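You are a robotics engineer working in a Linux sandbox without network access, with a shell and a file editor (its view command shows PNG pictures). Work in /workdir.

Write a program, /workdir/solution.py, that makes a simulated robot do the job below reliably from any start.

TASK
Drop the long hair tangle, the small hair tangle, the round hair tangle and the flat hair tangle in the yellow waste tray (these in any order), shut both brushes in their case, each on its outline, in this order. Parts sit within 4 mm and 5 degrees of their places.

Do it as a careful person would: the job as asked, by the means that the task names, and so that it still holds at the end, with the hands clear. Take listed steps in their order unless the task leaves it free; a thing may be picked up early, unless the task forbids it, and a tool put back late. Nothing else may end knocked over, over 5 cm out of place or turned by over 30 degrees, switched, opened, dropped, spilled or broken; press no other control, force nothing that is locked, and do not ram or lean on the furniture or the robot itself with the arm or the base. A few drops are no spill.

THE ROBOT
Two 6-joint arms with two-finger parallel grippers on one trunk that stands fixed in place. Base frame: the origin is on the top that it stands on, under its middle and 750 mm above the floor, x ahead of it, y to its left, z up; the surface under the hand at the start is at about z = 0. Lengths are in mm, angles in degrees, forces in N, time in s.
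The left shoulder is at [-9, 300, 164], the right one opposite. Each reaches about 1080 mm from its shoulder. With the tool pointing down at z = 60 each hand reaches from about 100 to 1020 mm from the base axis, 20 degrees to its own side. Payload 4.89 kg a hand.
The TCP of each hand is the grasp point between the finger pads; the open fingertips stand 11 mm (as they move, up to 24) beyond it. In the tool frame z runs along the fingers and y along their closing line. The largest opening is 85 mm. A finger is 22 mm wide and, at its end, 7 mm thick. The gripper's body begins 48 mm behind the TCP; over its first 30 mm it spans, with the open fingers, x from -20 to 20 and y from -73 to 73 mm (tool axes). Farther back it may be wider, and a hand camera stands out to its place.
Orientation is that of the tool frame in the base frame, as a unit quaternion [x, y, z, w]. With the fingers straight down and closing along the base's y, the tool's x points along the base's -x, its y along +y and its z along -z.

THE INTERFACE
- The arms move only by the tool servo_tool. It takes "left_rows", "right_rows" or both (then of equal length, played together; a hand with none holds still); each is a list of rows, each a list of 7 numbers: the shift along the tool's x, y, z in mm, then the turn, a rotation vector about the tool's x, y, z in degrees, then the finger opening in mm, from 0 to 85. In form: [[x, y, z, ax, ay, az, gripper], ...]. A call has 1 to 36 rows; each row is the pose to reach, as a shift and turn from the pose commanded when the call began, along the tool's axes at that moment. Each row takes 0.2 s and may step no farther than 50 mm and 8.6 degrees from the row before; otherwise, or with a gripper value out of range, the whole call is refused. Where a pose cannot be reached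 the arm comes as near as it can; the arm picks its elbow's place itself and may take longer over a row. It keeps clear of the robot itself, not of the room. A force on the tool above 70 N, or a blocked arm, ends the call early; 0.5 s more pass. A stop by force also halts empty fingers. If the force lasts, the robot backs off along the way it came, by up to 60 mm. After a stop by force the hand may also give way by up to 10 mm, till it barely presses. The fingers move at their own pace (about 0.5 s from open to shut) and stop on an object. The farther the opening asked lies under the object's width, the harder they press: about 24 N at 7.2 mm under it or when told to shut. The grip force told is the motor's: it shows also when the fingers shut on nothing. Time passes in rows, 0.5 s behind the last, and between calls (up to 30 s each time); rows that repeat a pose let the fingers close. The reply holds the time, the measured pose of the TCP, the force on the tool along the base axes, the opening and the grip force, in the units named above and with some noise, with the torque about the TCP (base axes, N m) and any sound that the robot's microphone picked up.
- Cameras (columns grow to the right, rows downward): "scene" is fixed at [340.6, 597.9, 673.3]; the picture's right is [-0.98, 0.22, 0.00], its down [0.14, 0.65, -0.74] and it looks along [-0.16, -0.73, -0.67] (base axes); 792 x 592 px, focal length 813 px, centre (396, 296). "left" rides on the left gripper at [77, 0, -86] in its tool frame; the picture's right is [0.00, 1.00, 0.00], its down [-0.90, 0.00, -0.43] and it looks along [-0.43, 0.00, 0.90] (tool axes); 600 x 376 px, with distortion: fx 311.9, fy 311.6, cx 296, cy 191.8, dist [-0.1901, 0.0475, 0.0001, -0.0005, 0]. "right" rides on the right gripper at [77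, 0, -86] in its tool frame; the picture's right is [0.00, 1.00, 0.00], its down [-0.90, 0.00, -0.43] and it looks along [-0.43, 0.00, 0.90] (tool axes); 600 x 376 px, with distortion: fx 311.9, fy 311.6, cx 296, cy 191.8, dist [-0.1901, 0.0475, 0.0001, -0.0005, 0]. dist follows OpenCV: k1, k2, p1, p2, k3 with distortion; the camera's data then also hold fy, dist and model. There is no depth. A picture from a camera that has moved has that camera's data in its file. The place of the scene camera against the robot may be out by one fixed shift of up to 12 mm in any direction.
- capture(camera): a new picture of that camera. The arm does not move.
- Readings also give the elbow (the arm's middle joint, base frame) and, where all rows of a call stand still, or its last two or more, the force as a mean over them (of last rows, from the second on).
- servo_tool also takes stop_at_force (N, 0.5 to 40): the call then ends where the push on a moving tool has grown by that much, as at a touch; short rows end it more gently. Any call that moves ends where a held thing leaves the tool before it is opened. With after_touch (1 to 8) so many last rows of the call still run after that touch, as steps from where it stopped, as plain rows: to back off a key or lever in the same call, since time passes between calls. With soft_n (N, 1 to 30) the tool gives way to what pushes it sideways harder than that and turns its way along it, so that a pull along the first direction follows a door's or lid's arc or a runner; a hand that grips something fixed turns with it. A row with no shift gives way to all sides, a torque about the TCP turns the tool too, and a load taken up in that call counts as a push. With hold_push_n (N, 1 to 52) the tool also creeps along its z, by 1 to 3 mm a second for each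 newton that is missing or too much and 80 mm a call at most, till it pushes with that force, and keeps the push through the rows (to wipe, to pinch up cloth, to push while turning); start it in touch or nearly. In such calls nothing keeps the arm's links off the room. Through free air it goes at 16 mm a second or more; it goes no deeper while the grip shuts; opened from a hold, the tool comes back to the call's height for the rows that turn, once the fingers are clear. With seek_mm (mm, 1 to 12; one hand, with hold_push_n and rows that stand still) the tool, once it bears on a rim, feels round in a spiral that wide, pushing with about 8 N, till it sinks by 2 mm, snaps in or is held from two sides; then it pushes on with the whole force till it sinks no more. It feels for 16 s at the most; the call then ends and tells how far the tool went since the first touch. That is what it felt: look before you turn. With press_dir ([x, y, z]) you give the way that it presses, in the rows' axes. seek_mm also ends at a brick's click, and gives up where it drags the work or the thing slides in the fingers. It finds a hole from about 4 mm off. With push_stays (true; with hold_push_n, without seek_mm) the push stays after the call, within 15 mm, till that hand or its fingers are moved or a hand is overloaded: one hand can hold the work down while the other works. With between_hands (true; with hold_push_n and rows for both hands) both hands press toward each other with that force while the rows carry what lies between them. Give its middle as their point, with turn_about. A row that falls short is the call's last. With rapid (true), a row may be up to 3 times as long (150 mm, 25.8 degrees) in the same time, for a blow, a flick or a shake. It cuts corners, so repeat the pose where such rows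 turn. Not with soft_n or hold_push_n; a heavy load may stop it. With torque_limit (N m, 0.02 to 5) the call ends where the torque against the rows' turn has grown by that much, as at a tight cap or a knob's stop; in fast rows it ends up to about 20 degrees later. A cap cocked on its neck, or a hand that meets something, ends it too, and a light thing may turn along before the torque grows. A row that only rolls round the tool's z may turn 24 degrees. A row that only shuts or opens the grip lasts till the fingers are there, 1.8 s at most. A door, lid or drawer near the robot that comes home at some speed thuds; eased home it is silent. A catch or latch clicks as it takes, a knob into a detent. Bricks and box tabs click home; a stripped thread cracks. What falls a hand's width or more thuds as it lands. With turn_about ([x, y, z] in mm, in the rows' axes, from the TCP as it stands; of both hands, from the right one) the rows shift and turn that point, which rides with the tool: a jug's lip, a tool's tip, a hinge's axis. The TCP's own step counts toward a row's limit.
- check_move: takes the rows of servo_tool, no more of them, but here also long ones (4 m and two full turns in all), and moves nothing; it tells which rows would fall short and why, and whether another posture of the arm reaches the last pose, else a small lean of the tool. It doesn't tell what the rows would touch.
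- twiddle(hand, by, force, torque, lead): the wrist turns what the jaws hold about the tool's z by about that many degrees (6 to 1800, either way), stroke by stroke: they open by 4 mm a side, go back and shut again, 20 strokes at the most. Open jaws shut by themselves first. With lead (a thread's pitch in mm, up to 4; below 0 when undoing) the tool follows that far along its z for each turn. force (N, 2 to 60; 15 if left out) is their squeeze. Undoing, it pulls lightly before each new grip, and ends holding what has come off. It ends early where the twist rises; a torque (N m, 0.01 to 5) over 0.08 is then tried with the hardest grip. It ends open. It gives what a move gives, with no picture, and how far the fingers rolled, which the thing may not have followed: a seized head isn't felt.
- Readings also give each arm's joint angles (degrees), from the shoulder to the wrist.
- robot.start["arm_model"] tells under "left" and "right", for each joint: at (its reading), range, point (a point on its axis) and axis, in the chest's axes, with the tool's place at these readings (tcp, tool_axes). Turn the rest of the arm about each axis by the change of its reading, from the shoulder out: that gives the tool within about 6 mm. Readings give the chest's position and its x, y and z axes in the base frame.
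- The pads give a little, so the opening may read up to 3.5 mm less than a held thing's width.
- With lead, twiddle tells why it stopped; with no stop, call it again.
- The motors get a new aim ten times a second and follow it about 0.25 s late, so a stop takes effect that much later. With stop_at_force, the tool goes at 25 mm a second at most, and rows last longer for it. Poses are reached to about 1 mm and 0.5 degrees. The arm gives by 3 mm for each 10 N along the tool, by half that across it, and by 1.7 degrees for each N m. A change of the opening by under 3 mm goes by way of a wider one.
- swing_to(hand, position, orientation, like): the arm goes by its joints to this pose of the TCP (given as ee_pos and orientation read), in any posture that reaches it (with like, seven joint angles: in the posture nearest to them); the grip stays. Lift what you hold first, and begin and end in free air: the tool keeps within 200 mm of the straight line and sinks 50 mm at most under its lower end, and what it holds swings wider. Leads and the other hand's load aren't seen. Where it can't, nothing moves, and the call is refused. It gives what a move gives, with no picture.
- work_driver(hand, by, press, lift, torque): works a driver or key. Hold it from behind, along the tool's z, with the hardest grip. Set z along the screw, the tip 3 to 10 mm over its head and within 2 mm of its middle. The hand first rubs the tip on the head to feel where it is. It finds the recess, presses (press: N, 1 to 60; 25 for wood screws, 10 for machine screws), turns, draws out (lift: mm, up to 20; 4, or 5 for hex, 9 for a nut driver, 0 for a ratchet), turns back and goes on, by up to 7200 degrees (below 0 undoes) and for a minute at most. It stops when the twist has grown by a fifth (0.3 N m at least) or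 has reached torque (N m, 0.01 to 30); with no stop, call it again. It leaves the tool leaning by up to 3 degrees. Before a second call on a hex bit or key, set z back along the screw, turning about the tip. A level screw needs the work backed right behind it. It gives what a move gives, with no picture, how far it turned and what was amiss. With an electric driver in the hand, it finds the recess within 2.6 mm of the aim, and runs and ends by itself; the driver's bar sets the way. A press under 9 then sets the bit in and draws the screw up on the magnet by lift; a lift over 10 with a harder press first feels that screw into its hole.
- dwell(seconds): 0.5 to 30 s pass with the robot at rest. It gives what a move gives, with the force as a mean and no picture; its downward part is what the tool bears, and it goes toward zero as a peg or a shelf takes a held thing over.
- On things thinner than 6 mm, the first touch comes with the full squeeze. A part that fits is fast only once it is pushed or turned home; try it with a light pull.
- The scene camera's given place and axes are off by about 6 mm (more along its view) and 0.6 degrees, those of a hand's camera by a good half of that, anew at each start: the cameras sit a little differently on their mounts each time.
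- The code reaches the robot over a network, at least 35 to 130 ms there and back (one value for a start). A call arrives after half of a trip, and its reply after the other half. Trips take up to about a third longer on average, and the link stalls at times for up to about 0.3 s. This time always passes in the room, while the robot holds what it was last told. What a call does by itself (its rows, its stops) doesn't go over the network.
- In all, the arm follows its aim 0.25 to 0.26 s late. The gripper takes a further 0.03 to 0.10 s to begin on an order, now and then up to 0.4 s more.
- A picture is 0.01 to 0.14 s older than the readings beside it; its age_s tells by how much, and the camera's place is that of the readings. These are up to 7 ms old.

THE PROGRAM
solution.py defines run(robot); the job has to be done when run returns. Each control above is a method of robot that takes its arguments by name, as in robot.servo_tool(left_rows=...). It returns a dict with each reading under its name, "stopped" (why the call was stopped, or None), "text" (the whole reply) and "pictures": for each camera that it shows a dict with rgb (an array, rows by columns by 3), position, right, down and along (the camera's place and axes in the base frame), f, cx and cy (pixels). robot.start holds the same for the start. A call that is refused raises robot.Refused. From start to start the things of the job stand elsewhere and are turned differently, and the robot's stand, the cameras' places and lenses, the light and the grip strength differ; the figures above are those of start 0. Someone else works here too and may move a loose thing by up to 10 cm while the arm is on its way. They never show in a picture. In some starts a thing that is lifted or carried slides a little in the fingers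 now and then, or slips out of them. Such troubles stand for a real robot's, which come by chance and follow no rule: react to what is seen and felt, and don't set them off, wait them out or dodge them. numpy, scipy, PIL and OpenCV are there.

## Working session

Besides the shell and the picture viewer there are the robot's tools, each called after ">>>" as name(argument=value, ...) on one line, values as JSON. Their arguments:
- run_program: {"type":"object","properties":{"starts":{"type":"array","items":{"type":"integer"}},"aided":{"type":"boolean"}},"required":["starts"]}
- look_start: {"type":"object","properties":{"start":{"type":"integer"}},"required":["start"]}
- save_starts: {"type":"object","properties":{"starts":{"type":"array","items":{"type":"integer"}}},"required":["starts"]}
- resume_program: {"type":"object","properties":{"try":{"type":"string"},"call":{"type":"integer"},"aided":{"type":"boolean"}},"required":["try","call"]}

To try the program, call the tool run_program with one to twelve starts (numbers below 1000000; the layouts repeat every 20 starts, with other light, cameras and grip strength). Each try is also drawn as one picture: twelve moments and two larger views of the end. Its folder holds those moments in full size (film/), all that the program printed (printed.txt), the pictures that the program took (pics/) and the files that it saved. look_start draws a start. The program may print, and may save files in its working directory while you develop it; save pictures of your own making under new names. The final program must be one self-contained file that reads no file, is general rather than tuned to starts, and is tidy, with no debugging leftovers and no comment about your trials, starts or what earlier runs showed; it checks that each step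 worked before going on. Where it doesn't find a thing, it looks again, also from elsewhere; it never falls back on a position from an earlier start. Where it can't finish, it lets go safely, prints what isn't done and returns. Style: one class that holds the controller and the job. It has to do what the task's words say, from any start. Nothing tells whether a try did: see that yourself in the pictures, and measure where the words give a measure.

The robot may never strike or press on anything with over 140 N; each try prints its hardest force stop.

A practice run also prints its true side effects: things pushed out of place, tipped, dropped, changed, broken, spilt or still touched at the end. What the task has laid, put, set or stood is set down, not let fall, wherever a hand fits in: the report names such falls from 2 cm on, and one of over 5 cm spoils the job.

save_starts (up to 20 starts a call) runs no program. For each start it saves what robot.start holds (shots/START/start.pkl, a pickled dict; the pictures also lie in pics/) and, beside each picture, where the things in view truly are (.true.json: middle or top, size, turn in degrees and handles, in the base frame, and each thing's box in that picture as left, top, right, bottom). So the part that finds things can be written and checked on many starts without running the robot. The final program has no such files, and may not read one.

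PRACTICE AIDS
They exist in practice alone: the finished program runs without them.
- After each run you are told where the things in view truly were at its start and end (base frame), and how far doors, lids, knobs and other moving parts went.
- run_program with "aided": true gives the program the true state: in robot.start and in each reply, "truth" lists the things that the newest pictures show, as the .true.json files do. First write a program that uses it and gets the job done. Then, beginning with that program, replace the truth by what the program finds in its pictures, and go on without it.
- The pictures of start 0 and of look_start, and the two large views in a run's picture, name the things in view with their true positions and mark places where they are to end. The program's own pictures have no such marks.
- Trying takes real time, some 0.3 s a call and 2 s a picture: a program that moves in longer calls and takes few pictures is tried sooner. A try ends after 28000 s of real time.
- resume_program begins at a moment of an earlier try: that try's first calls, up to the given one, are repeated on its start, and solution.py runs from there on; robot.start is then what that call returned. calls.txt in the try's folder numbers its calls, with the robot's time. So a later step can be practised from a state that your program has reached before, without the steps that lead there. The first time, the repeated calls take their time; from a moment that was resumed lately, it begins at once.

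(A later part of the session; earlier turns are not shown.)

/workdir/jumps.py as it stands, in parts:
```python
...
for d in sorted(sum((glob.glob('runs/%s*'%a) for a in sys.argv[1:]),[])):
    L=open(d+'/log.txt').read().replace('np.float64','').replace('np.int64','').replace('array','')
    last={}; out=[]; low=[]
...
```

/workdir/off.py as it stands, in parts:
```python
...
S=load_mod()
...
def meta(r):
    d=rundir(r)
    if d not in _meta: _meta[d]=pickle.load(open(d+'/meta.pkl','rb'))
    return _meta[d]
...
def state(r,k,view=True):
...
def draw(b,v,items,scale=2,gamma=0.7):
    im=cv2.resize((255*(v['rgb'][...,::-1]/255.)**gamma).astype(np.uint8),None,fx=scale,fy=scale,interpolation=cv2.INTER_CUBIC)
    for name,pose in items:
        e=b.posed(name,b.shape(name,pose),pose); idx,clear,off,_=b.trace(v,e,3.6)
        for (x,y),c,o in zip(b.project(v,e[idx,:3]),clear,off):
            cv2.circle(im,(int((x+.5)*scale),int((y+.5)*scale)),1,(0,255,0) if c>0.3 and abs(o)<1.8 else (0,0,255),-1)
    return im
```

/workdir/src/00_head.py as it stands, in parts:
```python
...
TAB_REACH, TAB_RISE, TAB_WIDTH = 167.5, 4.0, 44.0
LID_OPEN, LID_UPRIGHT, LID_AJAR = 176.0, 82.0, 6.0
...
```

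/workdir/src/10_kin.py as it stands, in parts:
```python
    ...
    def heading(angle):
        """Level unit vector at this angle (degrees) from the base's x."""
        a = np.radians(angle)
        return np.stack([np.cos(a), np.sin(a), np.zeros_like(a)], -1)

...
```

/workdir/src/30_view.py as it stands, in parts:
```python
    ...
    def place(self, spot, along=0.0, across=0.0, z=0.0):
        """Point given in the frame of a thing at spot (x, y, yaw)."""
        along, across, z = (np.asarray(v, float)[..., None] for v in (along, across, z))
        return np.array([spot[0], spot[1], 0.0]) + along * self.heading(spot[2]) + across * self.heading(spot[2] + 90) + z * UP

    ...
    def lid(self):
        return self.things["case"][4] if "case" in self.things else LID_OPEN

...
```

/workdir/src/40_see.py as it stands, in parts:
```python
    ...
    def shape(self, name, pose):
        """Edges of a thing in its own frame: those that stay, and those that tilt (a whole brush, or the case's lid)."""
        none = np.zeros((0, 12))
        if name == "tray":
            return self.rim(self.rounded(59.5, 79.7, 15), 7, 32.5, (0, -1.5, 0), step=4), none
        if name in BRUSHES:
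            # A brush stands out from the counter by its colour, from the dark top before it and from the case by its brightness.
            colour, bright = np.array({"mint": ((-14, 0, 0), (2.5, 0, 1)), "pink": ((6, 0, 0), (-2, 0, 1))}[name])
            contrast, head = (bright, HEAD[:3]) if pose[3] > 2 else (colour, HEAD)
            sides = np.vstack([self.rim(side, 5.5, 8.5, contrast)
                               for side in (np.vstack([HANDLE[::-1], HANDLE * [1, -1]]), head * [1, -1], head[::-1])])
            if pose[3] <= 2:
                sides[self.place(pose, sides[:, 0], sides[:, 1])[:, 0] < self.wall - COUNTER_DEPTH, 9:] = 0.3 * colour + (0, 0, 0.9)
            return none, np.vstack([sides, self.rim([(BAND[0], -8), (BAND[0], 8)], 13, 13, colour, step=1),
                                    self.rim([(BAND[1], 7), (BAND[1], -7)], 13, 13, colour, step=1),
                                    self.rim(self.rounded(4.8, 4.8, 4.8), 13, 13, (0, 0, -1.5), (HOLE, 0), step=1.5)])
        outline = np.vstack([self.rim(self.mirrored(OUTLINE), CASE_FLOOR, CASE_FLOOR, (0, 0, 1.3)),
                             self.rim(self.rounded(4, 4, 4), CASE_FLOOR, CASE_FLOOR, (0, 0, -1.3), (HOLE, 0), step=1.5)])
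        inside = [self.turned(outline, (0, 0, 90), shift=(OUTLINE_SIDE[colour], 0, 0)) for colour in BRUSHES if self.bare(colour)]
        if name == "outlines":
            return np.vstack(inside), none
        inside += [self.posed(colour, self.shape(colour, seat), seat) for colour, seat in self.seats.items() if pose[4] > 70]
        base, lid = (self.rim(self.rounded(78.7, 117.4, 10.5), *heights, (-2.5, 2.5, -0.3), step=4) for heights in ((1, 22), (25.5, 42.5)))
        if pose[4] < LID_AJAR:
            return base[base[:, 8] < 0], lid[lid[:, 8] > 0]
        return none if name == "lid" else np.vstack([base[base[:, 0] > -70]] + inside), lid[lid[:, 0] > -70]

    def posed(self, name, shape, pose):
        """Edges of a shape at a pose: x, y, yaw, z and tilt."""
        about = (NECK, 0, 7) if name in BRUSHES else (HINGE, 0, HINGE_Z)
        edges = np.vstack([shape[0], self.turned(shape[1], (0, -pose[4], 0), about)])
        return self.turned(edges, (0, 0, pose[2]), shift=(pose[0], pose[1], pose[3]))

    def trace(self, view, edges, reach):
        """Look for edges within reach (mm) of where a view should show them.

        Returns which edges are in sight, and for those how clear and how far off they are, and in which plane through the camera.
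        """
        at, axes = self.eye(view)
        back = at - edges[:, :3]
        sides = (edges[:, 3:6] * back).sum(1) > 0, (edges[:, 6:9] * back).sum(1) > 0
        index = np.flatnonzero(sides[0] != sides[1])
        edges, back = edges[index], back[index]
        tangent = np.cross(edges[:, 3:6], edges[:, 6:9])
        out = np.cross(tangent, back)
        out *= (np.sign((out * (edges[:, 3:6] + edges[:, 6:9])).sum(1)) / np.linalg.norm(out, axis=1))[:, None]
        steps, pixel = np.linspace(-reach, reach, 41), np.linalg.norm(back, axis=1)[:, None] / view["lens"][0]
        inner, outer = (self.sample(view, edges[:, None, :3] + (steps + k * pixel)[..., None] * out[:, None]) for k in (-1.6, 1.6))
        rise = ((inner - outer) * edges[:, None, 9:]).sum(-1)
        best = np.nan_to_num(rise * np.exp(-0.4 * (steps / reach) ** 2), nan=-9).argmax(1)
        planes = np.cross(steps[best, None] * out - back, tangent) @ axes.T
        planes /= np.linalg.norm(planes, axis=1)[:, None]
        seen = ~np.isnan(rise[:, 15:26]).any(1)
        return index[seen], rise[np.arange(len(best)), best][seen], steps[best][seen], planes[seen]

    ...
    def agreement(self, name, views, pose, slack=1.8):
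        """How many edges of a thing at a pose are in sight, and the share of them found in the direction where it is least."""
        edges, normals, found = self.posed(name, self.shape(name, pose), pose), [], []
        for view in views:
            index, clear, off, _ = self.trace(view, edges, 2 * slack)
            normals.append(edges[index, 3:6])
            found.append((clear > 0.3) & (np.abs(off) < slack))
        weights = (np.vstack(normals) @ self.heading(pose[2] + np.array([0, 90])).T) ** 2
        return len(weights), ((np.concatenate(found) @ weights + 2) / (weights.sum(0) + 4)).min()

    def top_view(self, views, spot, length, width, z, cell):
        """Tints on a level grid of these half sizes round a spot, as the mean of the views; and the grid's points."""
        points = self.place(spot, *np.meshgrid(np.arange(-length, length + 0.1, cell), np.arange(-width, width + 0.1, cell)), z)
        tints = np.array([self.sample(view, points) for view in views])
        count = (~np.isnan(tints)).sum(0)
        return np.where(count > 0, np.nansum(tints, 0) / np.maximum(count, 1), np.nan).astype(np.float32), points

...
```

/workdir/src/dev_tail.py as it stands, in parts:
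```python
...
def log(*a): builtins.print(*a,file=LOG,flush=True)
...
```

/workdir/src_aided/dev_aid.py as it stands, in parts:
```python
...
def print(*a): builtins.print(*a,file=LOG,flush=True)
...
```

>>> run_program(starts=[50012,50013,50014,50015,50016,50017,50018,50019])

```text
start 50012: the program ran to its end; ended at 446 s after 187 calls; force stops 0; side effects: none; picture: runs/021_start50012/film.png
truly, at the start (base frame, mm): long hair tangle middle [419.0, -553.0, 32.0]; waste tray top [451.0, -706.0, 4.0], turned -102.0 degrees; small hair tangle middle [462.0, -554.0, 32.0]; round hair tangle middle [504.0, -419.0, 32.0]; flat hair tangle middle [467.0, -432.0, 32.0]; brush case middle [413.0, -225.0, 12.0], turned -65.0 degrees; mint hairbrush middle [427.0, -441.0, 14.0], turned 15.0 degrees; pink hairbrush middle [375.0, -563.0, 14.0], turned 6.0 degrees; brush case lid middle [343.0, -76.0, 15.0], turned to 176.0 degrees (shut 0.0, open 176.0); old toothbrush middle [260.0, 65.0, 8.0], turned -10.0 degrees; brush-cleaning rake middle [251.0, 130.0, 7.0], turned 10.0 degrees; lilac hairbrush middle [306.0, 210.0, 14.0], turned 3.0 degrees; plastic cup middle [405.0, 300.0, 50.0], turned -90.0 degrees; yellow waste tray middle [451.0, -706.0, 18.0], turned -102.0 degrees
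truly, at the end (base frame, mm): long hair tangle middle [413.0, -718.0, 9.0]; waste tray top [451.0, -706.0, 4.0], turned -102.0 degrees; small hair tangle middle [484.0, -695.0, 8.0]; round hair tangle middle [480.0, -740.0, 9.0]; flat hair tangle middle [422.0, -683.0, 8.0]; brush case middle [415.0, -231.0, 12.0], turned -64.0 degrees; plastic cup middle [405.0, 300.0, 50.0], turned -90.0 degrees; yellow waste tray middle [451.0, -706.0, 18.0], turned -102.0 degrees; spray bottle middle [440.0, 545.0, 135.0], turned 0.0 degrees; hair dryer middle [467.0, 412.0, 35.0], turned -90.0 degrees; lilac hairbrush middle [306.0, 210.0, 14.0], turned 3.0 degrees
truly, parts that move: brush case lid turns from 0 (shut) to 176 (open) degrees: 176 at the start, -0 to 176 on the way, -0 at the end; hair dryer switch slides from 0 (shut) to 24 (open) mm: -0 at the start, -0 to -0 on the way, -0 at the end
The job is done.
seats [array([ 0.8, -0.5, -0.2]), array([ 0. , -0.2, -0.2])]

start 50013: the program ran to its end; ended at 444 s after 186 calls; force stops 0; side effects: none; picture: runs/021_start50013/film.png
truly, at the start (base frame, mm): long hair tangle middle [450.0, -498.0, 32.0]; waste tray top [434.0, -694.0, 4.0], turned -117.0 degrees; small hair tangle middle [491.0, -487.0, 32.0]; round hair tangle middle [371.0, -331.0, 32.0]; flat hair tangle middle [334.0, -347.0, 32.0]; brush case middle [319.0, -119.0, 12.0], turned 51.0 degrees; mint hairbrush middle [296.0, -359.0, 14.0], turned 19.0 degrees; pink hairbrush middle [411.0, -520.0, 14.0], turned 22.0 degrees; yellow waste tray middle [434.0, -694.0, 18.0], turned -117.0 degrees; old toothbrush middle [260.0, 115.0, 8.0], turned -10.0 degrees; brush case lid middle [215.0, -246.0, 15.0],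 turned to 176.0 degrees (shut 0.0, open 176.0); brush-cleaning rake middle [251.0, 180.0, 7.0], turned 10.0 degrees; lilac hairbrush middle [306.0, 260.0, 14.0], turned 3.0 degrees
truly, at the end (base frame, mm): long hair tangle middle [392.0, -691.0, 9.0]; waste tray top [434.0, -694.0, 4.0], turned -117.0 degrees; small hair tangle middle [473.0, -691.0, 8.0]; round hair tangle middle [453.0, -724.0, 9.0]; flat hair tangle middle [412.0, -655.0, 8.0]; brush case middle [323.0, -117.0, 12.0], turned 51.0 degrees; spray bottle trigger middle [403.0, 595.0, 225.0], turned to -0.0 degrees (shut 0.0, open 20.0); yellow waste tray middle [434.0, -694.0, 18.0], turned -117.0 degrees; plastic cup middle [405.0, 350.0, 50.0], turned -90.0 degrees; lilac hairbrush middle [306.0, 260.0, 14.0], turned 3.0 degrees; sponge middle [250.0, 350.0, 16.0]; hair dryer middle [467.0, 462.0, 35.0], turned -90.0 degrees; spray bottle middle [440.0, 595.0, 135.0], turned 0.0 degrees
truly, parts that move: brush case lid turns from 0 (shut) to 176 (open) degrees: 176 at the start, -0 to 176 on the way, -0 at the end; spray bottle trigger turns from 0 (shut) to 20 (open) degrees: -0 at the start, -0 to -0 on the way, -0 at the end; hair dryer switch slides from 0 (shut) to 24 (open) mm: -0 at the start, -0 to -0 on the way, -0 at the end; top right table drawer slides from 0 (shut) to 344 (open) mm: 0 at the start, 0 to 0 on the way, 0 at the end
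The job is done.
seats [array([-0.3,  0.6, -0.2]), array([-1.7,  1.2,  0. ])]

start 50014: the program ran to its end; ended at 403 s after 174 calls; force stops 0; side effects: none; picture: runs/021_start50014/film.png
truly, at the start (base frame, mm): long hair tangle middle [434.0, -544.0, 32.0]; waste tray top [455.0, -714.0, 4.0], turned -65.0 degrees; small hair tangle middle [476.0, -550.0, 32.0]; round hair tangle middle [525.0, -473.0, 32.0]; flat hair tangle middle [485.0, -476.0, 32.0]; brush case middle [402.0, -254.0, 12.0], turned -30.0 degrees; mint hairbrush middle [445.0, -474.0, 14.0], turned 0.0 degrees; pink hairbrush middle [389.0, -549.0, 14.0], turned 0.0 degrees; yellow waste tray middle [455.0, -714.0, 18.0], turned -65.0 degrees; brush case lid middle [261.0, -172.0, 15.0], turned to 176.0 degrees (shut 0.0, open 176.0); old toothbrush middle [260.0, 65.0, 8.0], turned -10.0 degrees; brush-cleaning rake middle [251.0, 130.0, 7.0], turned 10.0 degrees; lilac hairbrush middle [306.0, 210.0, 14.0], turned 3.0 degrees
truly, at the end (base frame, mm): long hair tangle middle [434.0, -745.0, 9.0]; waste tray top [455.0, -714.0, 4.0], turned -65.0 degrees; small hair tangle middle [483.0, -692.0, 8.0]; round hair tangle middle [495.0, -723.0, 9.0]; flat hair tangle middle [415.0, -709.0, 10.0]; brush case middle [407.0, -254.0, 12.0], turned -31.0 degrees; mint hairbrush middle [378.0, -236.0, 19.0], turned 59.0 degrees; plastic cup middle [405.0, 300.0, 50.0], turned -90.0 degrees; yellow waste tray middle [455.0, -714.0, 18.0], turned -65.0 degrees; hair dryer middle [467.0, 412.0, 35.0], turned -90.0 degrees; lilac hairbrush middle [306.0, 210.0, 14.0], turned 3.0 degrees; sponge middle [250.0, 300.0, 16.0]
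truly, parts that move: brush case lid turns from 0 (shut) to 176 (open) degrees: 176 at the start, -0 to 176 on the way, -0 at the end; hair dryer switch slides from 0 (shut) to 24 (open) mm: -0 at the start, -0 to -0 on the way, -0 at the end; top right table drawer slides from 0 (shut) to 344 (open) mm: 0 at the start, 0 to 0 on the way, 0 at the end
The job is done.
seats [array([0.5, 1.1, 0.1]), array([-0.4,  0.6, -0.1])]

start 50015: the program ran to its end; ended at 409 s after 173 calls; force stops 0; side effects: none; picture: runs/021_start50015/film.png
truly, at the start (base frame, mm): long hair tangle middle [363.0, -292.0, 32.0]; waste tray top [440.0, -483.0, 4.0], turned -80.0 degrees; small hair tangle middle [405.0, -294.0, 32.0]; round hair tangle middle [557.0, -186.0, 32.0]; flat hair tangle middle [517.0, -188.0, 32.0]; brush case middle [360.0, 36.0, 12.0], turned -6.0 degrees; mint hairbrush middle [477.0, -185.0, 14.0], turned -2.0 degrees; pink hairbrush middle [318.0, -301.0, 14.0], turned 5.0 degrees; yellow waste tray middle [440.0, -483.0, 18.0], turned -80.0 degrees; brush case lid middle [197.0, 54.0, 15.0], turned to 176.0 degrees (shut 0.0, open 176.0)
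truly, at the end (base frame, mm): long hair tangle middle [412.0, -508.0, 9.0]; waste tray top [440.0, -483.0, 4.0], turned -80.0 degrees; small hair tangle middle [468.0, -460.0, 8.0]; round hair tangle middle [473.0, -496.0, 9.0]; flat hair tangle middle [408.0, -462.0, 8.0]; brush case middle [364.0, 36.0, 12.0], turned -7.0 degrees; old toothbrush middle [260.0, 315.0, 8.0], turned -10.0 degrees; lilac hairbrush middle [306.0, 460.0, 14.0], turned 3.0 degrees; brush-cleaning rake middle [251.0, 380.0, 7.0], turned 10.0 degrees
truly, parts that move: brush case lid turns from 0 (shut) to 176 (open) degrees: 176 at the start, -0 to 176 on the way, -0 at the end; centre table drawer slides from 0 (shut) to 344 (open) mm: 0 at the start, 0 to 0 on the way, 0 at the end; top right table drawer slides from 0 (shut) to 344 (open) mm: 0 at the start, 0 to 0 on the way, 0 at the end; middle right table drawer slides from 0 (shut) to 344 (open) mm: 0 at the start, 0 to 0 on the way, 0 at the end
The job is done.
seats [array([-0.4,  1.8,  0.2]), array([-1.2,  1.4, -0.1])]

start 50016: the program ran to its end; ended at 417 s after 174 calls; force stops 0; side effects: none; picture: runs/021_start50016/film.png
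truly, at the start (base frame, mm): long hair tangle middle [456.0, -470.0, 32.0]; waste tray top [435.0, -629.0, 4.0], turned -102.0 degrees; small hair tangle middle [499.0, -472.0, 32.0]; round hair tangle middle [418.0, -362.0, 32.0]; flat hair tangle middle [380.0, -372.0, 32.0]; brush case middle [384.0, -175.0, 12.0], turned -83.0 degrees; mint hairbrush middle [340.0, -377.0, 14.0], turned 10.0 degrees; pink hairbrush middle [412.0, -478.0, 14.0], turned 4.0 degrees; brush case lid middle [364.0, -12.0, 15.0], turned to 176.0 degrees (shut 0.0, open 176.0); yellow waste tray middle [435.0, -629.0, 18.0], turned -102.0 degrees; old toothbrush middle [260.0, 165.0, 8.0], turned -10.0 degrees
truly, at the end (base frame, mm): long hair tangle middle [398.0, -640.0, 9.0]; waste tray top [435.0, -629.0, 4.0], turned -102.0 degrees; small hair tangle middle [466.0, -615.0, 8.0]; round hair tangle middle [466.0, -659.0, 9.0]; flat hair tangle middle [405.0, -600.0, 8.0]; brush case middle [384.0, -180.0, 12.0], turned -83.0 degrees; plastic cup middle [405.0, 400.0, 50.0], turned -90.0 degrees; yellow waste tray middle [435.0, -629.0, 18.0], turned -102.0 degrees; spray bottle trigger middle [403.0, 645.0, 225.0], turned to -0.0 degrees (shut 0.0, open 20.0); lilac hairbrush middle [306.0, 310.0, 14.0], turned 3.0 degrees; sponge middle [250.0, 400.0, 16.0]; brush-cleaning rake middle [251.0, 230.0, 7.0], turned 10.0 degrees
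truly, parts that move: brush case lid turns from 0 (shut) to 176 (open) degrees: 176 at the start, 0 to 176 on the way, -0 at the end; top right table drawer slides from 0 (shut) to 344 (open) mm: 0 at the start, 0 to 0 on the way, 0 at the end; spray bottle trigger turns from 0 (shut) to 20 (open) degrees: -0 at the start, -0 to -0 on the way, -0 at the end
The job is done.
seats [array([0.4, 0.7, 0.1]), array([-0.3,  1.5,  0. ])]

start 50017: the program ran to its end; ended at 431 s after 185 calls; force stops 0; side effects: none; picture: runs/021_start50017/film.png
truly, at the start (base frame, mm): long hair tangle middle [405.0, -569.0, 32.0]; waste tray top [361.0, -701.0, 4.0], turned -103.0 degrees; small hair tangle middle [446.0, -580.0, 32.0]; round hair tangle middle [339.0, -483.0, 32.0]; flat hair tangle middle [299.0, -484.0, 32.0]; brush case middle [398.0, -296.0, 12.0], turned -110.0 degrees; mint hairbrush middle [259.0, -481.0, 14.0], turned -1.0 degrees; pink hairbrush middle [360.0, -568.0, 14.0], turned -7.0 degrees; brush case lid middle [455.0, -143.0, 15.0], turned to 176.0 degrees (shut 0.0, open 176.0); old toothbrush middle [260.0, 65.0, 8.0], turned -10.0 degrees; brush-cleaning rake middle [251.0, 130.0, 7.0], turned 10.0 degrees; lilac hairbrush middle [306.0, 210.0, 14.0], turned 3.0 degrees; yellow waste tray middle [361.0, -701.0, 18.0], turned -103.0 degrees; plastic cup middle [405.0, 300.0, 50.0], turned -90.0 degrees
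truly, at the end (base frame, mm): long hair tangle middle [326.0, -712.0, 9.0]; waste tray top [361.0, -701.0, 4.0], turned -103.0 degrees; small hair tangle middle [410.0, -675.0, 8.0]; round hair tangle middle [394.0, -730.0, 9.0]; flat hair tangle middle [335.0, -671.0, 8.0]; brush case middle [399.0, -297.0, 12.0], turned -110.0 degrees; yellow waste tray middle [361.0, -701.0, 18.0], turned -103.0 degrees; plastic cup middle [405.0, 300.0, 50.0], turned -90.0 degrees; hair dryer switch middle [438.0, 446.0, 44.0], slid to -0.0 (shut 0.0, open 24.0); spray bottle middle [440.0, 545.0, 135.0], turned 0.0 degrees; hair dryer middle [467.0, 412.0, 35.0], turned -90.0 degrees; lilac hairbrush middle [306.0, 210.0, 14.0], turned 3.0 degrees; sponge middle [250.0, 300.0, 16.0]; hair dryer plug middle [278.0, 525.0, 41.0], turned -90.0 degrees
truly, parts that move: brush case lid turns from 0 (shut) to 176 (open) degrees: 176 at the start, -0 to 176 on the way, -0 at the end; hair dryer switch slides from 0 (shut) to 24 (open) mm: -0 at the start, -0 to -0 on the way, -0 at the end
The job is done.
seats [array([-0.1,  1.1,  0.2]), array([-1.5,  0.7,  0.1])]

start 50018: the program ran to its end; ended at 405 s after 175 calls; force stops 0; side effects: none; picture: runs/021_start50018/film.png
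truly, at the start (base frame, mm): long hair tangle middle [456.0, -363.0, 32.0]; waste tray top [487.0, -509.0, 4.0], turned -83.0 degrees; small hair tangle middle [499.0, -363.0, 32.0]; round hair tangle middle [299.0, -226.0, 32.0]; flat hair tangle middle [260.0, -220.0, 32.0]; brush case middle [465.0, -81.0, 12.0], turned -13.0 degrees; mint hairbrush middle [221.0, -210.0, 14.0], turned -13.0 degrees; pink hairbrush middle [412.0, -373.0, 14.0], turned 7.0 degrees; brush case lid middle [305.0, -45.0, 15.0], turned to 176.0 degrees (shut 0.0, open 176.0)
truly, at the end (base frame, mm): long hair tangle middle [455.0, -532.0, 9.0]; waste tray top [487.0, -509.0, 4.0], turned -83.0 degrees; small hair tangle middle [522.0, -469.0, 8.0]; round hair tangle middle [520.0, -529.0, 9.0]; flat hair tangle middle [452.0, -492.0, 8.0]; brush case middle [468.0, -80.0, 12.0], turned -12.0 degrees; plastic cup middle [405.0, 500.0, 50.0], turned -90.0 degrees; lilac hairbrush middle [306.0, 410.0, 14.0], turned 3.0 degrees; brush-cleaning rake middle [251.0, 330.0, 7.0], turned 10.0 degrees; old toothbrush middle [260.0, 265.0, 8.0], turned -10.0 degrees
truly, parts that move: brush case lid turns from 0 (shut) to 176 (open) degrees: 176 at the start, -0 to 176 on the way, -0 at the end; top right table drawer slides from 0 (shut) to 344 (open) mm: 0 at the start, 0 to 0 on the way, 0 at the end
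The job is done.
seats [array([ 0.5,  1.3, -0.3]), array([-0.2,  0.6, -0.4])]

start 50019: the program ran to its end; ended at 400 s after 172 calls; force stops 0; side effects: none; picture: runs/021_start50019/film.png
truly, at the start (base frame, mm): long hair tangle middle [443.0, -337.0, 32.0]; waste tray top [416.0, -509.0, 4.0], turned -115.0 degrees; small hair tangle middle [485.0, -344.0, 32.0]; round hair tangle middle [522.0, -257.0, 32.0]; flat hair tangle middle [482.0, -256.0, 32.0]; brush case middle [356.0, -63.0, 12.0], turned -113.0 degrees; mint hairbrush middle [442.0, -251.0, 14.0], turned -5.0 degrees; pink hairbrush middle [398.0, -339.0, 14.0], turned -3.0 degrees; brush case lid middle [421.0, 88.0, 15.0], turned to 176.0 degrees (shut 0.0, open 176.0); yellow waste tray middle [416.0, -509.0, 18.0], turned -115.0 degrees
truly, at the end (base frame, mm): long hair tangle middle [377.0, -513.0, 10.0]; waste tray top [416.0, -509.0, 4.0], turned -115.0 degrees; small hair tangle middle [446.0, -513.0, 8.0]; round hair tangle middle [439.0, -547.0, 9.0]; flat hair tangle middle [394.0, -475.0, 8.0]; brush case middle [354.0, -70.0, 12.0], turned -113.0 degrees; plastic cup middle [405.0, 500.0, 50.0], turned -90.0 degrees; lilac hairbrush middle [306.0, 410.0, 14.0], turned 3.0 degrees; yellow waste tray middle [416.0, -509.0, 18.0], turned -115.0 degrees; brush-cleaning rake middle [251.0, 330.0, 7.0], turned 10.0 degrees; old toothbrush middle [260.0, 265.0, 8.0], turned -10.0 degrees
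truly, parts that move: brush case lid turns from 0 (shut) to 176 (open) degrees: 176 at the start, -0 to 176 on the way, -0 at the end; centre table drawer slides from 0 (shut) to 344 (open) mm: 0 at the start, 0 to 0 on the way, 0 at the end; top right table drawer slides from 0 (shut) to 344 (open) mm: 0 at the start, 0 to 0 on the way, 0 at the end; middle right table drawer slides from 0 (shut) to 344 (open) mm: 0 at the start, 0 to 0 on the way, 0 at the end
The job is done.
seats [array([ 0.2,  0.2, -0. ]), array([0.1, 0.1, 0.1])]
```

```bash
cd /workdir; python jumps.py 021
```

```text
021_start50012 [] lowfit [] lowagree [] tray ['644', '124', '167', '931']  lay 
021_start50013 ['slide_c'] lowfit [('mint', 0.65), ('mint', 0.65), ('mint', 0.33), ('mint', 0.36), ('mint', 0.65), ('mint', 0.58)] lowagree [] tray ['686', '160', '193', '968']   
021_start50014 [] lowfit [] lowagree [0.45] tray ['607', '164', '236', '899']   
021_start50015 [] lowfit [('case', 0.64), ('case', 0.63), ('case', 0.64)] lowagree [] tray ['796', '218', '238', '920']   
021_start50016 [] lowfit [] lowagree [] tray ['679', '152', '170', '960']   
021_start50017 [] lowfit [('mint', 0.62)] lowagree [0.48] tray ['675', '110', '185', '910']  lay 
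021_start50018 [] lowfit [] lowagree [] tray ['662', '167', '272', '933']   
021_start50019 [] lowfit [('mint', 0.65), ('case', 0.58), ('case', 0.58), ('case', 0.58)] lowagree [0.5] tray ['761', '153', '182', '846']   
```

```bash
cd /workdir && cp -r src src_v2 && cat > low.sh <<'EOF'
for a in "$@"; do for d in runs/$a*; do sed 's/np.float64//g; s/array//g; s/np.int64//g' $d/log.txt | awk -v d=${d#runs/} '/pic /{pic=$0} /fit /{n=split($0,a,"("); v=a[n]+0; if(v<0.62){print d,pic,$0; next}} /agree/{n=split($0,a,"("); v=a[n]+0; if(v<0.58) print d,pic,$0}' | sed 's/  */ /g; s/\(0\.[0-9][0-9]\)[0-9]*/\1/g' | uniq; done; done
EOF
sh low.sh 019 020 021 | grep -v calibrate; sed 's/np.float64//g; s/array//g; s/np.int64//g' runs/021_start50013/log.txt | sed -n '/inspect mint/,/pluck/p' | head -20 | cut -c1-200
```

```text
019_start22 pic 31 right stow/carry/take_hold fit mint -> (([ 176.38, -109.95, -11.13, 0. , 0. ]), 199, (0.57))
019_start22 pic 42 right shut_lid/swing_lid agree (131, (0.56))
019_start23 pic 33 right stow/inspect fit case -> (([329.46, 6.9 , -8.03, 0. , 176. ]), 254, (0.57))
019_start23 pic 33 right stow/inspect fit case -> (([329.46, 6.89, -8.01, 0. , 176. ]), 254, (0.54))
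019_start23 pic 33 right stow/inspect fit case -> (([329.46, 6.9 , -8.02, 0. , 176. ]), 254, (0.54))
019_start23 pic 42 right shut_lid/swing_lid agree (131, (0.53))
020_start1004 pic 12 right clean/lay_elsewhere/carry/take_hold fit mint -> (([ 264.84, -382.03, -19.83, 3.26, 1.02]), 139, (0.53))
020_start1004 pic 12 right clean/lay_elsewhere/carry/take_hold agree (139, (0.55))
020_start1004 pic 37 right stow/inspect fit case -> (([ 368.37, -174.86, -75.59, 0. , 176. ]), 254, (0.60))
020_start1004 pic 37 right stow/inspect fit case -> (([ 368.38, -174.85, -75.59, 0. , 176. ]), 254, (0.60))
020_start1004 pic 46 right shut_lid/swing_lid agree (131, (0.57))
020_start1005 pic 44 right shut_lid/swing_lid agree (107, (0.55))
020_start1006 pic 57 right shut_lid/swing_lid agree (106, (0.54))
020_start1007 pic 44 right shut_lid/swing_lid agree (111, (0.54))
020_start1008 pic 11 right clean/inspect fit mint -> (([ 267.61, -340.2 , 8.06, 0. , 0. ]), 199, (0.59))
020_start1008 pic 11 right clean/inspect fit mint -> (([ 267.61, -340.2 , 8.07, 0. , 0. ]), 199, (0.59))
020_start1008 pic 44 right shut_lid/swing_lid agree (131, (0.55))
020_start1009 pic 43 left shut_lid/swing_lid agree (131, (0.56))
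020_start1010 pic 42 right shut_lid/swing_lid agree (126, (0.51))
020_start1011 pic 11 right clean/inspect fit mint -> (([ 291.09, -429.74, 3.96, 0. , 0. ]), 199, (0.54))
020_start1011 pic 11 right clean/inspect fit mint -> (([ 291.08, -429.68, 3.96, 0. , 0. ]), 199, (0.52))
020_start1011 pic 44 right shut_lid/swing_lid agree (116, (0.56))
021_start50012 pic 42 right shut_lid/swing_lid agree (106, (0.56))
021_start50013 pic 9 right clean/inspect fit mint -> (([ 169.56, -416.39, -150.3 , 0. , 0. ]), 180, (0.33))
021_start50013 pic 9 right clean/inspect fit mint -> (([ 174.15, -412.28, -151.4 , 6.34, -9.65]), 139, (0.35))
021_start50013 pic 10 right clean/slide_clear/take_hold fit mint -> (([ 297.15, -357.43, 20.21, 0. , 0. ]), 134, (0.57))
021_start50014 pic 38 right shut_lid/swing_lid agree (110, (0.44))
021_start50016 pic 40 right shut_lid/swing_lid agree (131, (0.56))
021_start50017 pic 40 right shut_lid/swing_lid agree (101, (0.48))
021_start50017 pic 42 right shut_lid/swing_lid agree (131, (0.57))
021_start50019 pic 31 right stow/inspect fit case -> (([ 356.48, -62.78, -113.32, 0. , 176. ]), 254, (0.57))
021_start50019 pic 31 right stow/inspect fit case -> (([ 356.49, -62.78, -113.32, 0. , 176. ]), 254, (0.57))
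021_start50019 pic 38 left shut_lid/swing_lid agree (119, (0.49))
021_start50019 pic 40 right shut_lid/swing_lid agree (123, (0.56))
50 inspect mint
    pic 9 right clean/inspect
     fit mint -> (([ 296.64, -357.66,   19.83,    0.  ,    0.  ]), 199, (0.6541660506931172))
     search mint -> [((296.0), (-360.0), (20)), ((172.0), (-428.0), (-140))]
     fit mint -> (([ 296.65, -357.66,   19.84,    0.  ,    0.  ]), 199, (0.6541660506931173))
     fit mint -> (([ 297.68, -358.22,   19.24,    4.82,    1.83]), 139, (0.6793064159304502))
     fit mint -> (([ 169.56, -416.39, -150.3 ,    0.  ,    0.  ]), 180, (0.33312897950134596))
     fit mint -> (([ 174.15, -412.28, -151.4 ,    6.34,   -9.65]), 139, (0.3573577392560985))
     fit mint -> (([ 296.64, -357.65,   19.84,    0.  ,    0.  ]), 199, (0.6541660506931173))
     fit mint -> (([ 297.66, -358.22,   19.26,    4.66,    1.76]), 139, (0.6793064159304499))
     hair_on mint -> [(41.613065326633105), (77.76348547717832)]
54 slide_clear mint
    pic 10 right clean/slide_clear/take_hold
     fit mint -> (([ 297.15, -357.43,   20.21,    0.  ,    0.  ]), 134, (0.5753760540674361))
     agree (132, (0.6138223201090323))
     unmoved mint -> True
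    play clean/slide_clear/take_hold/move right None off [ 0.59  0.36 -0.08] w 58.0 
    play clean/slide_clear/move right None off [-0.38  0.02  0.22] w 47.4 
76 inspect mint
    pic 11 right clean/inspect
```

```bash
cd /workdir && cat > t.py <<'EOF'
from off import *
ims=[]
for r,k in (('021_start50014',38),('021_start50017',40),('021_start50019',38),('020_start1010',42),('019_start23',42),('021_start50012',42)):
    b,v=state(r,k)
    ims.append(draw(b,v,[('lid',b.things['case'])],scale=2))
cv2.imwrite('v/a.png',cv2.resize(np.vstack([np.hstack(ims[i:i+2]) for i in (0,2,4)]),None,fx=0.7,fy=0.7,interpolation=cv2.INTER_AREA))
EOF
python t.py
```

```text
(no output)
```

View /workdir/v/a.png

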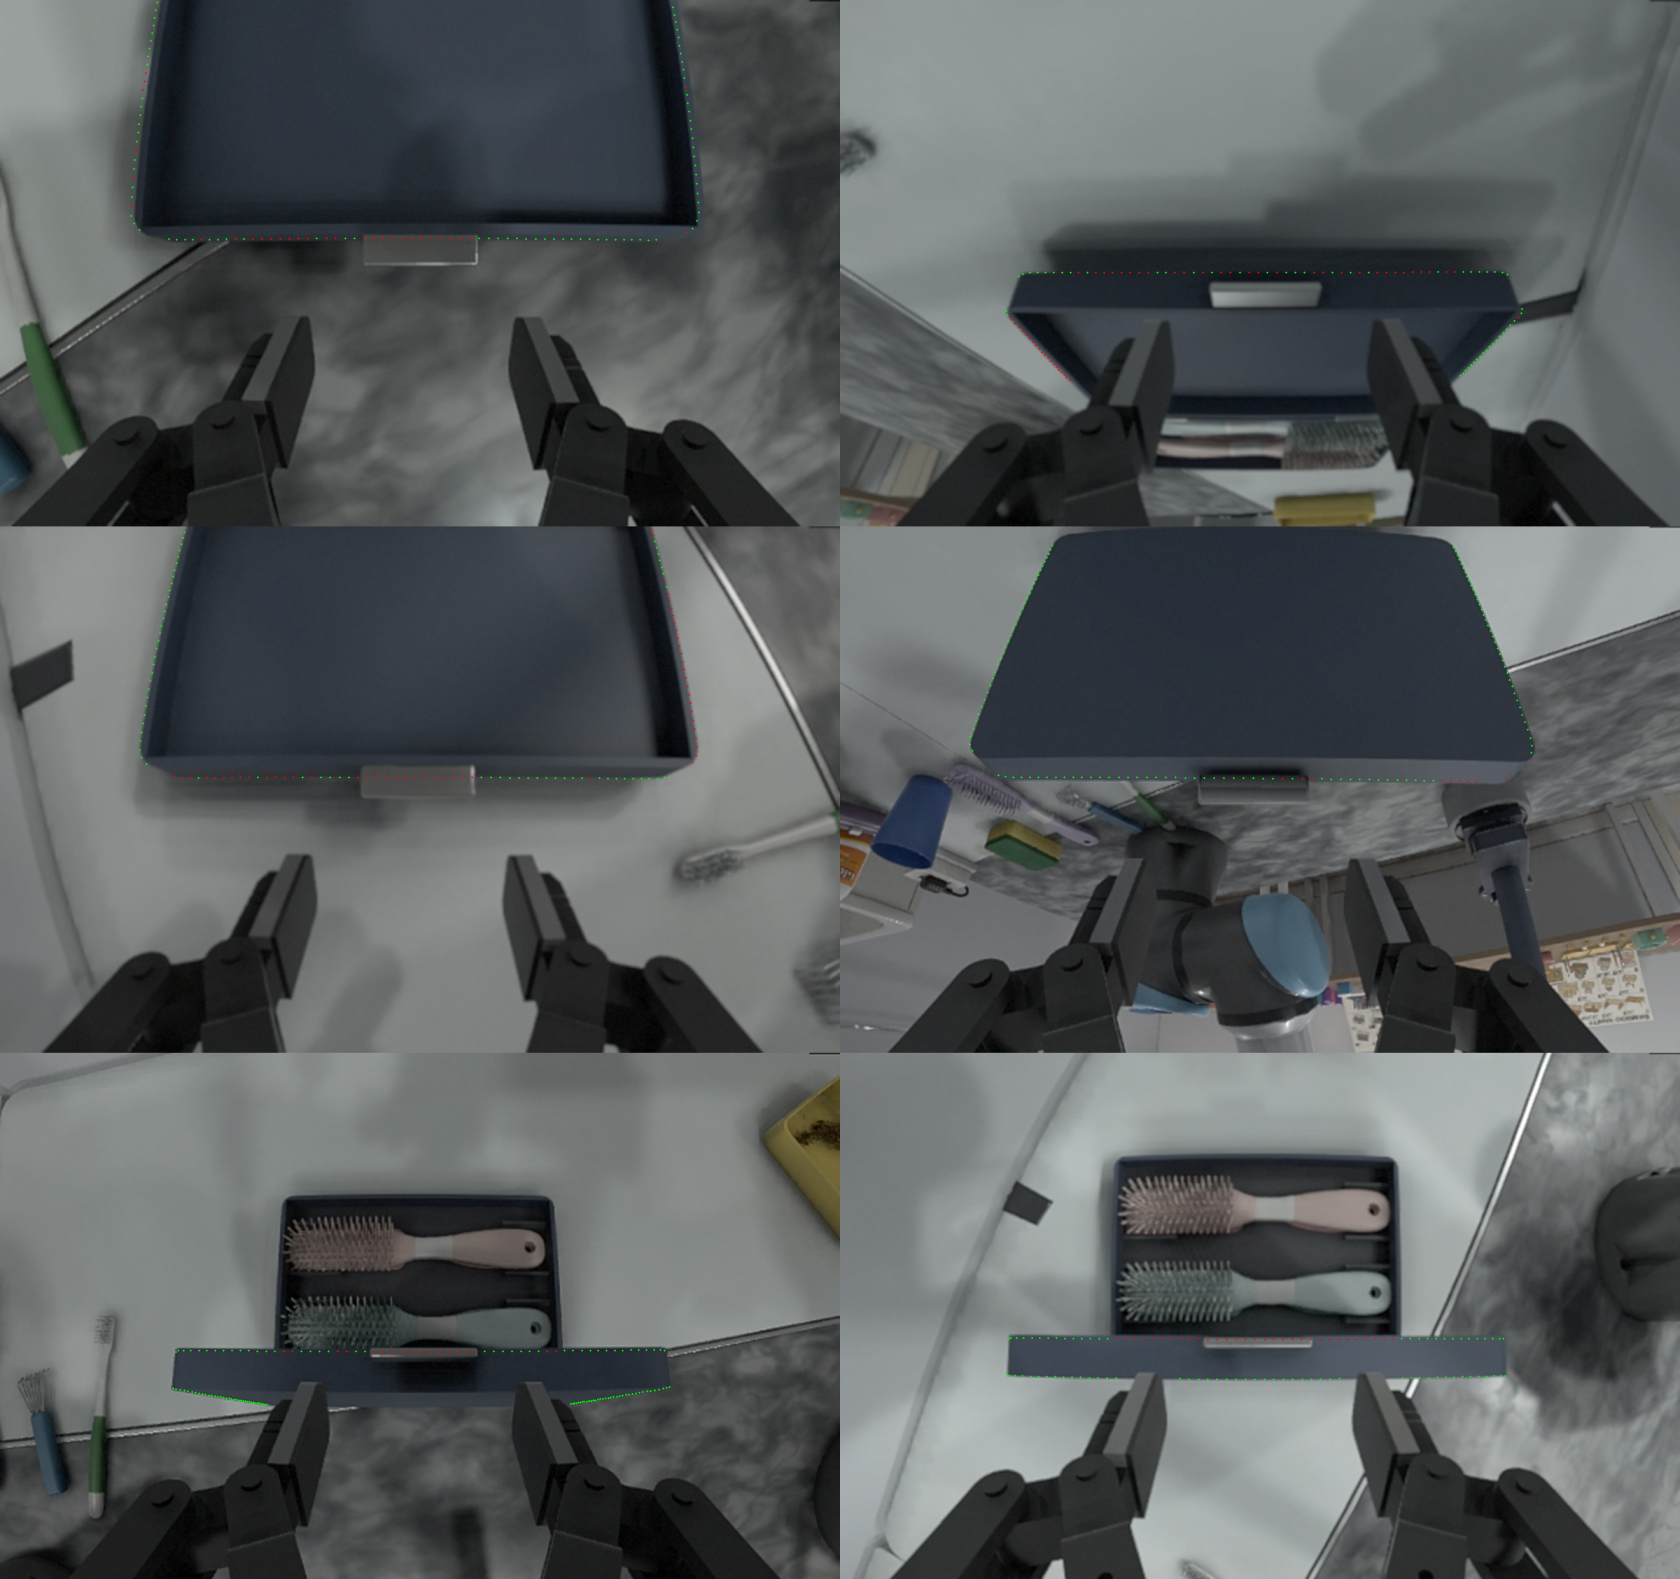

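```bash
cd /workdir && cat > ed.py <<'EOF'
def sub(p,old,new):
    p='/workdir/src/'+[f for f in __import__('os').listdir('/workdir/src') if f.startswith(p)][0]
    s=open(p).read(); assert s.count(old)==1,(p,s.count(old),old[:60]); open(p,'w').write(s.replace(old,new))
def between(p,a,b,new):
    p='/workdir/src/'+[f for f in __import__('os').listdir('/workdir/src') if f.startswith(p)][0]
    s=open(p).read(); i=s.index(a); j=s.index(b,i) if b else len(s); open(p,'w').write(s[:i]+new+s[j:])
EOF
python - <<'EOF'
from ed import *
between('40','        edges, normals, found = self.posed','    def top_view','''        shape, weights, found = self.shape(name, pose), [], []
        for view in views:
            index, clear, off, _ = self.trace(view, self.posed(name, shape, pose), 2 * slack)
            weights.append(np.vstack(shape)[index, 3:5] ** 2)
            found.append((clear > 0.3) & (np.abs(off) < slack))
        weights = np.vstack(weights)
        return len(weights), ((np.concatenate(found) @ weights + 2) / (weights.sum(0) + 4)).min()

''')
sub('40','''        if pose[4] < LID_AJAR:
            return base''','''        lid = lid[np.abs(lid[:, 1]) > TAB_WIDTH / 2 + 4]
        if pose[4] < LID_AJAR:
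            return base''')
EOF
cat > t.py <<'EOF'
from off import *
rng=np.random.default_rng(0)
out={}
for d in sorted(glob.glob('runs/019*')+glob.glob('runs/02[01]*')):
    for k,M in enumerate(meta(d)):
        t=M['tag']
        name={'swing_lid':'lid','hold_down':'brush','take_hold':'brush','carry':'case'}.get(t.split('/')[-1])
        if not name: continue
        b,v=state(d,k); key=t.split('/')[-1]+('_up' if name=='lid' and b.lid<120 else '')
        if name=='brush':
            hp=b.pose('right' if 'hold_down' in t else v['camera'])[0]
            name=min((c for c in S.BRUSHES if c in b.things),key=lambda c:np.linalg.norm(b.place(b.things[c],30)[:2]-hp[:2]))
        pose=b.things['case' if name=='lid' else name]
        o=out.setdefault(key,([],[],[],[]))
        c,s=b.agreement(name,[v],pose,4.5); o[0].append(s); o[3].append(c)
        for far,l in ((15,o[1]),(40,o[2])):
            for n in range(3):
                c,s=b.agreement(name,[v],pose+np.append(b.heading(rng.uniform(0,360))[:2]*far,(rng.normal(0,3),0,0)),4.5); l.append(s if c>=30 else 1)
for k,(p,n1,n2,c) in out.items(): print(k,len(p),'count',min(c),'pos',np.sort(p)[:5],'neg15',np.percentile(n1,[50,75,90,97]),'neg40',np.percentile(n2,[50,75,90,97]))
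EOF
python t.py
```

```text
hold_down 76 count 88 pos [0.58 0.63 0.65 0.68 0.69] neg15 [0.15 0.19 0.26 0.36] neg40 [0.07 0.14 0.22 0.29]
take_hold 49 count 96 pos [0.55 0.61 0.74 0.75 0.75] neg15 [0.09 0.14 0.17 0.2 ] neg40 [0.04 0.07 0.11 0.21]
carry 45 count 173 pos [0.71 0.71 0.73 0.74 0.74] neg15 [0.15 0.24 0.33 0.42] neg40 [0.12 0.2  0.26 0.35]
swing_lid 19 count 65 pos [0.32 0.49 0.57 0.58 0.63] neg15 [0.1  0.19 0.47 0.57] neg40 [0.05 0.07 0.1  0.2 ]
swing_lid_up 19 count 80 pos [0.55 0.72 0.72 0.72 0.72] neg15 [0.08 0.32 0.44 0.68] neg40 [0.05 0.08 0.34 1.  ]
```

```bash
cd /workdir && cp t.py tneg.py && for c in "(-2.5, 2.5, -0.5)" "(-3, 3, -0.8)"; do sed -i "s/\*heights, ([-0-9., ]*), step=4/*heights, $c, step=4/" src/40_see.py; echo $c; python tneg.py | tail -3; done
```

```text
(-2.5, 2.5, -0.5)
carry 45 count 173 pos [0.71 0.71 0.73 0.74 0.74] neg15 [0.15 0.24 0.32 0.42] neg40 [0.13 0.2  0.26 0.35]
swing_lid 19 count 65 pos [0.22 0.51 0.58 0.59 0.64] neg15 [0.1  0.18 0.49 0.57] neg40 [0.05 0.08 0.11 0.2 ]
swing_lid_up 19 count 80 pos [0.5  0.63 0.72 0.72 0.72] neg15 [0.08 0.32 0.46 0.67] neg40 [0.05 0.07 0.42 1.  ]
(-3, 3, -0.8)
carry 45 count 173 pos [0.74 0.74 0.74 0.74 0.74] neg15 [0.16 0.26 0.34 0.42] neg40 [0.13 0.21 0.28 0.37]
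swing_lid 19 count 65 pos [0.2  0.5  0.58 0.63 0.64] neg15 [0.1  0.18 0.49 0.61] neg40 [0.06 0.09 0.15 0.21]
swing_lid_up 19 count 80 pos [0.5  0.68 0.72 0.72 0.72] neg15 [0.08 0.32 0.47 0.64] neg40 [0.06 0.08 0.4  1.  ]
```

```bash
cd /workdir && sed -i "s/\*heights, ([-0-9., ]*), step=4/*heights, (-2.5, 2.5, -0.3), step=4/" src/40_see.py && cat > t.py <<'EOF'
from off import *
for r,k in (('021_start50019',38),('021_start50014',38),('021_start50017',40)):
    b,v=state(r,k); pose=b.things['case']; sh=b.shape('lid',pose)
    idx,clear,off,_=b.trace(v,b.posed('lid',sh,pose),9); e=np.vstack(sh)[idx]
    print(r,b.agreement('lid',[v],pose,4.5))
    for nm,m in (('front',e[:,3]>0.9),('+side',e[:,4]>0.9),('-side',e[:,4]<-0.9)): print(nm,'clear',clear[m][::3],'off',off[m][::3].round(0))
EOF
python t.py
```

```text
021_start50019 (106, np.float64(0.6313338217461079))
front clear [0.58 0.47 0.34 0.27 0.41 0.4  0.3  0.41 0.4  0.33 0.28 0.19 0.25 0.31 0.29] off [-1. -1.  0. -0. -0. -0. -0. -1. -0. -0. -5. -0. -0. -0. -0.]
+side clear [0.92 0.95 0.94 1.   0.92 0.88 0.95 0.92 1.   0.93] off [-0. -0. -0. -1. -0. -0. -0. -1. -1. -1.]
-side clear [1.09 0.95 0.95 1.13 0.96 1.21 1.32 1.21 1.31 1.07] off [-3. -3. -3. -4. -4. -4. -4. -4. -4. -4.]
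021_start50014 (97, np.float64(0.32253204126453267))
front clear [0.9  0.77 1.12 0.69 0.91 0.96 0.76 0.48 0.62 0.62 0.44 0.43 0.55 0.62 0.63] off [-3. -7. -6. -6. -6. -7. -6. -6. -6. -6. -6. -6.  1. -6. -0.]
+side clear [1.02 0.85 0.85 0.85 0.86 1.09 1.05 0.83 0.91] off [-1. -2. -2. -2. -2. -2. -2. -2. -1.]
-side clear [0.75 0.96 1.03 0.96 0.77 0.84 1.03 0.78 1.06] off [-1. -1. -1. -1. -1. -1. -1. -1. -1.]
021_start50017 (88, np.float64(0.4866999132072181))
front clear [1.   0.82 0.41 0.2  0.25 0.17 0.22 0.26 0.32 0.21 0.24 0.28 0.27 0.85 0.98] off [-1. -0. -0.  3.  4.  1.  2.  0.  1.  2.  2. -0.  0.  0.  0.]
+side clear [0.42 1.02 1.18 1.16 1.13 1.2  1.1 ] off [-0. -1. -2. -1. -1. -1. -1.]
-side clear [1.09 1.15 1.35 1.29 1.28 1.23 1.14 0.64] off [-3. -3. -3. -3. -2. -2. -2. -1.]
```

```bash
cd /workdir && python - <<'EOF'
from ed import *
sub('40','def trace(self, view, edges, reach):','def trace(self, view, edges, reach, focus=0.4):')
sub('40','np.exp(-0.4 * (steps / reach) ** 2)','np.exp(-focus * (steps / reach) ** 2)')
sub('40','pose), 2 * slack)','pose), 2 * slack, 1.5)')
sub('40','where a view should show them.','where a view should show them; focus favours the nearer ones.')
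EOF
python tneg.py
```

```text
hold_down 76 count 88 pos [0.64 0.66 0.67 0.72 0.74] neg15 [0.17 0.23 0.31 0.38] neg40 [0.08 0.16 0.28 0.34]
take_hold 49 count 96 pos [0.55 0.69 0.76 0.77 0.77] neg15 [0.1  0.14 0.19 0.24] neg40 [0.04 0.07 0.14 0.23]
carry 45 count 173 pos [0.73 0.73 0.73 0.75 0.75] neg15 [0.18 0.29 0.37 0.46] neg40 [0.14 0.21 0.3  0.39]
swing_lid 19 count 65 pos [0.49 0.57 0.63 0.67 0.67] neg15 [0.11 0.25 0.51 0.57] neg40 [0.05 0.07 0.11 0.21]
swing_lid_up 19 count 80 pos [0.72 0.72 0.72 0.72 0.84] neg15 [0.1  0.4  0.51 0.68] neg40 [0.05 0.08 0.33 1.  ]
```

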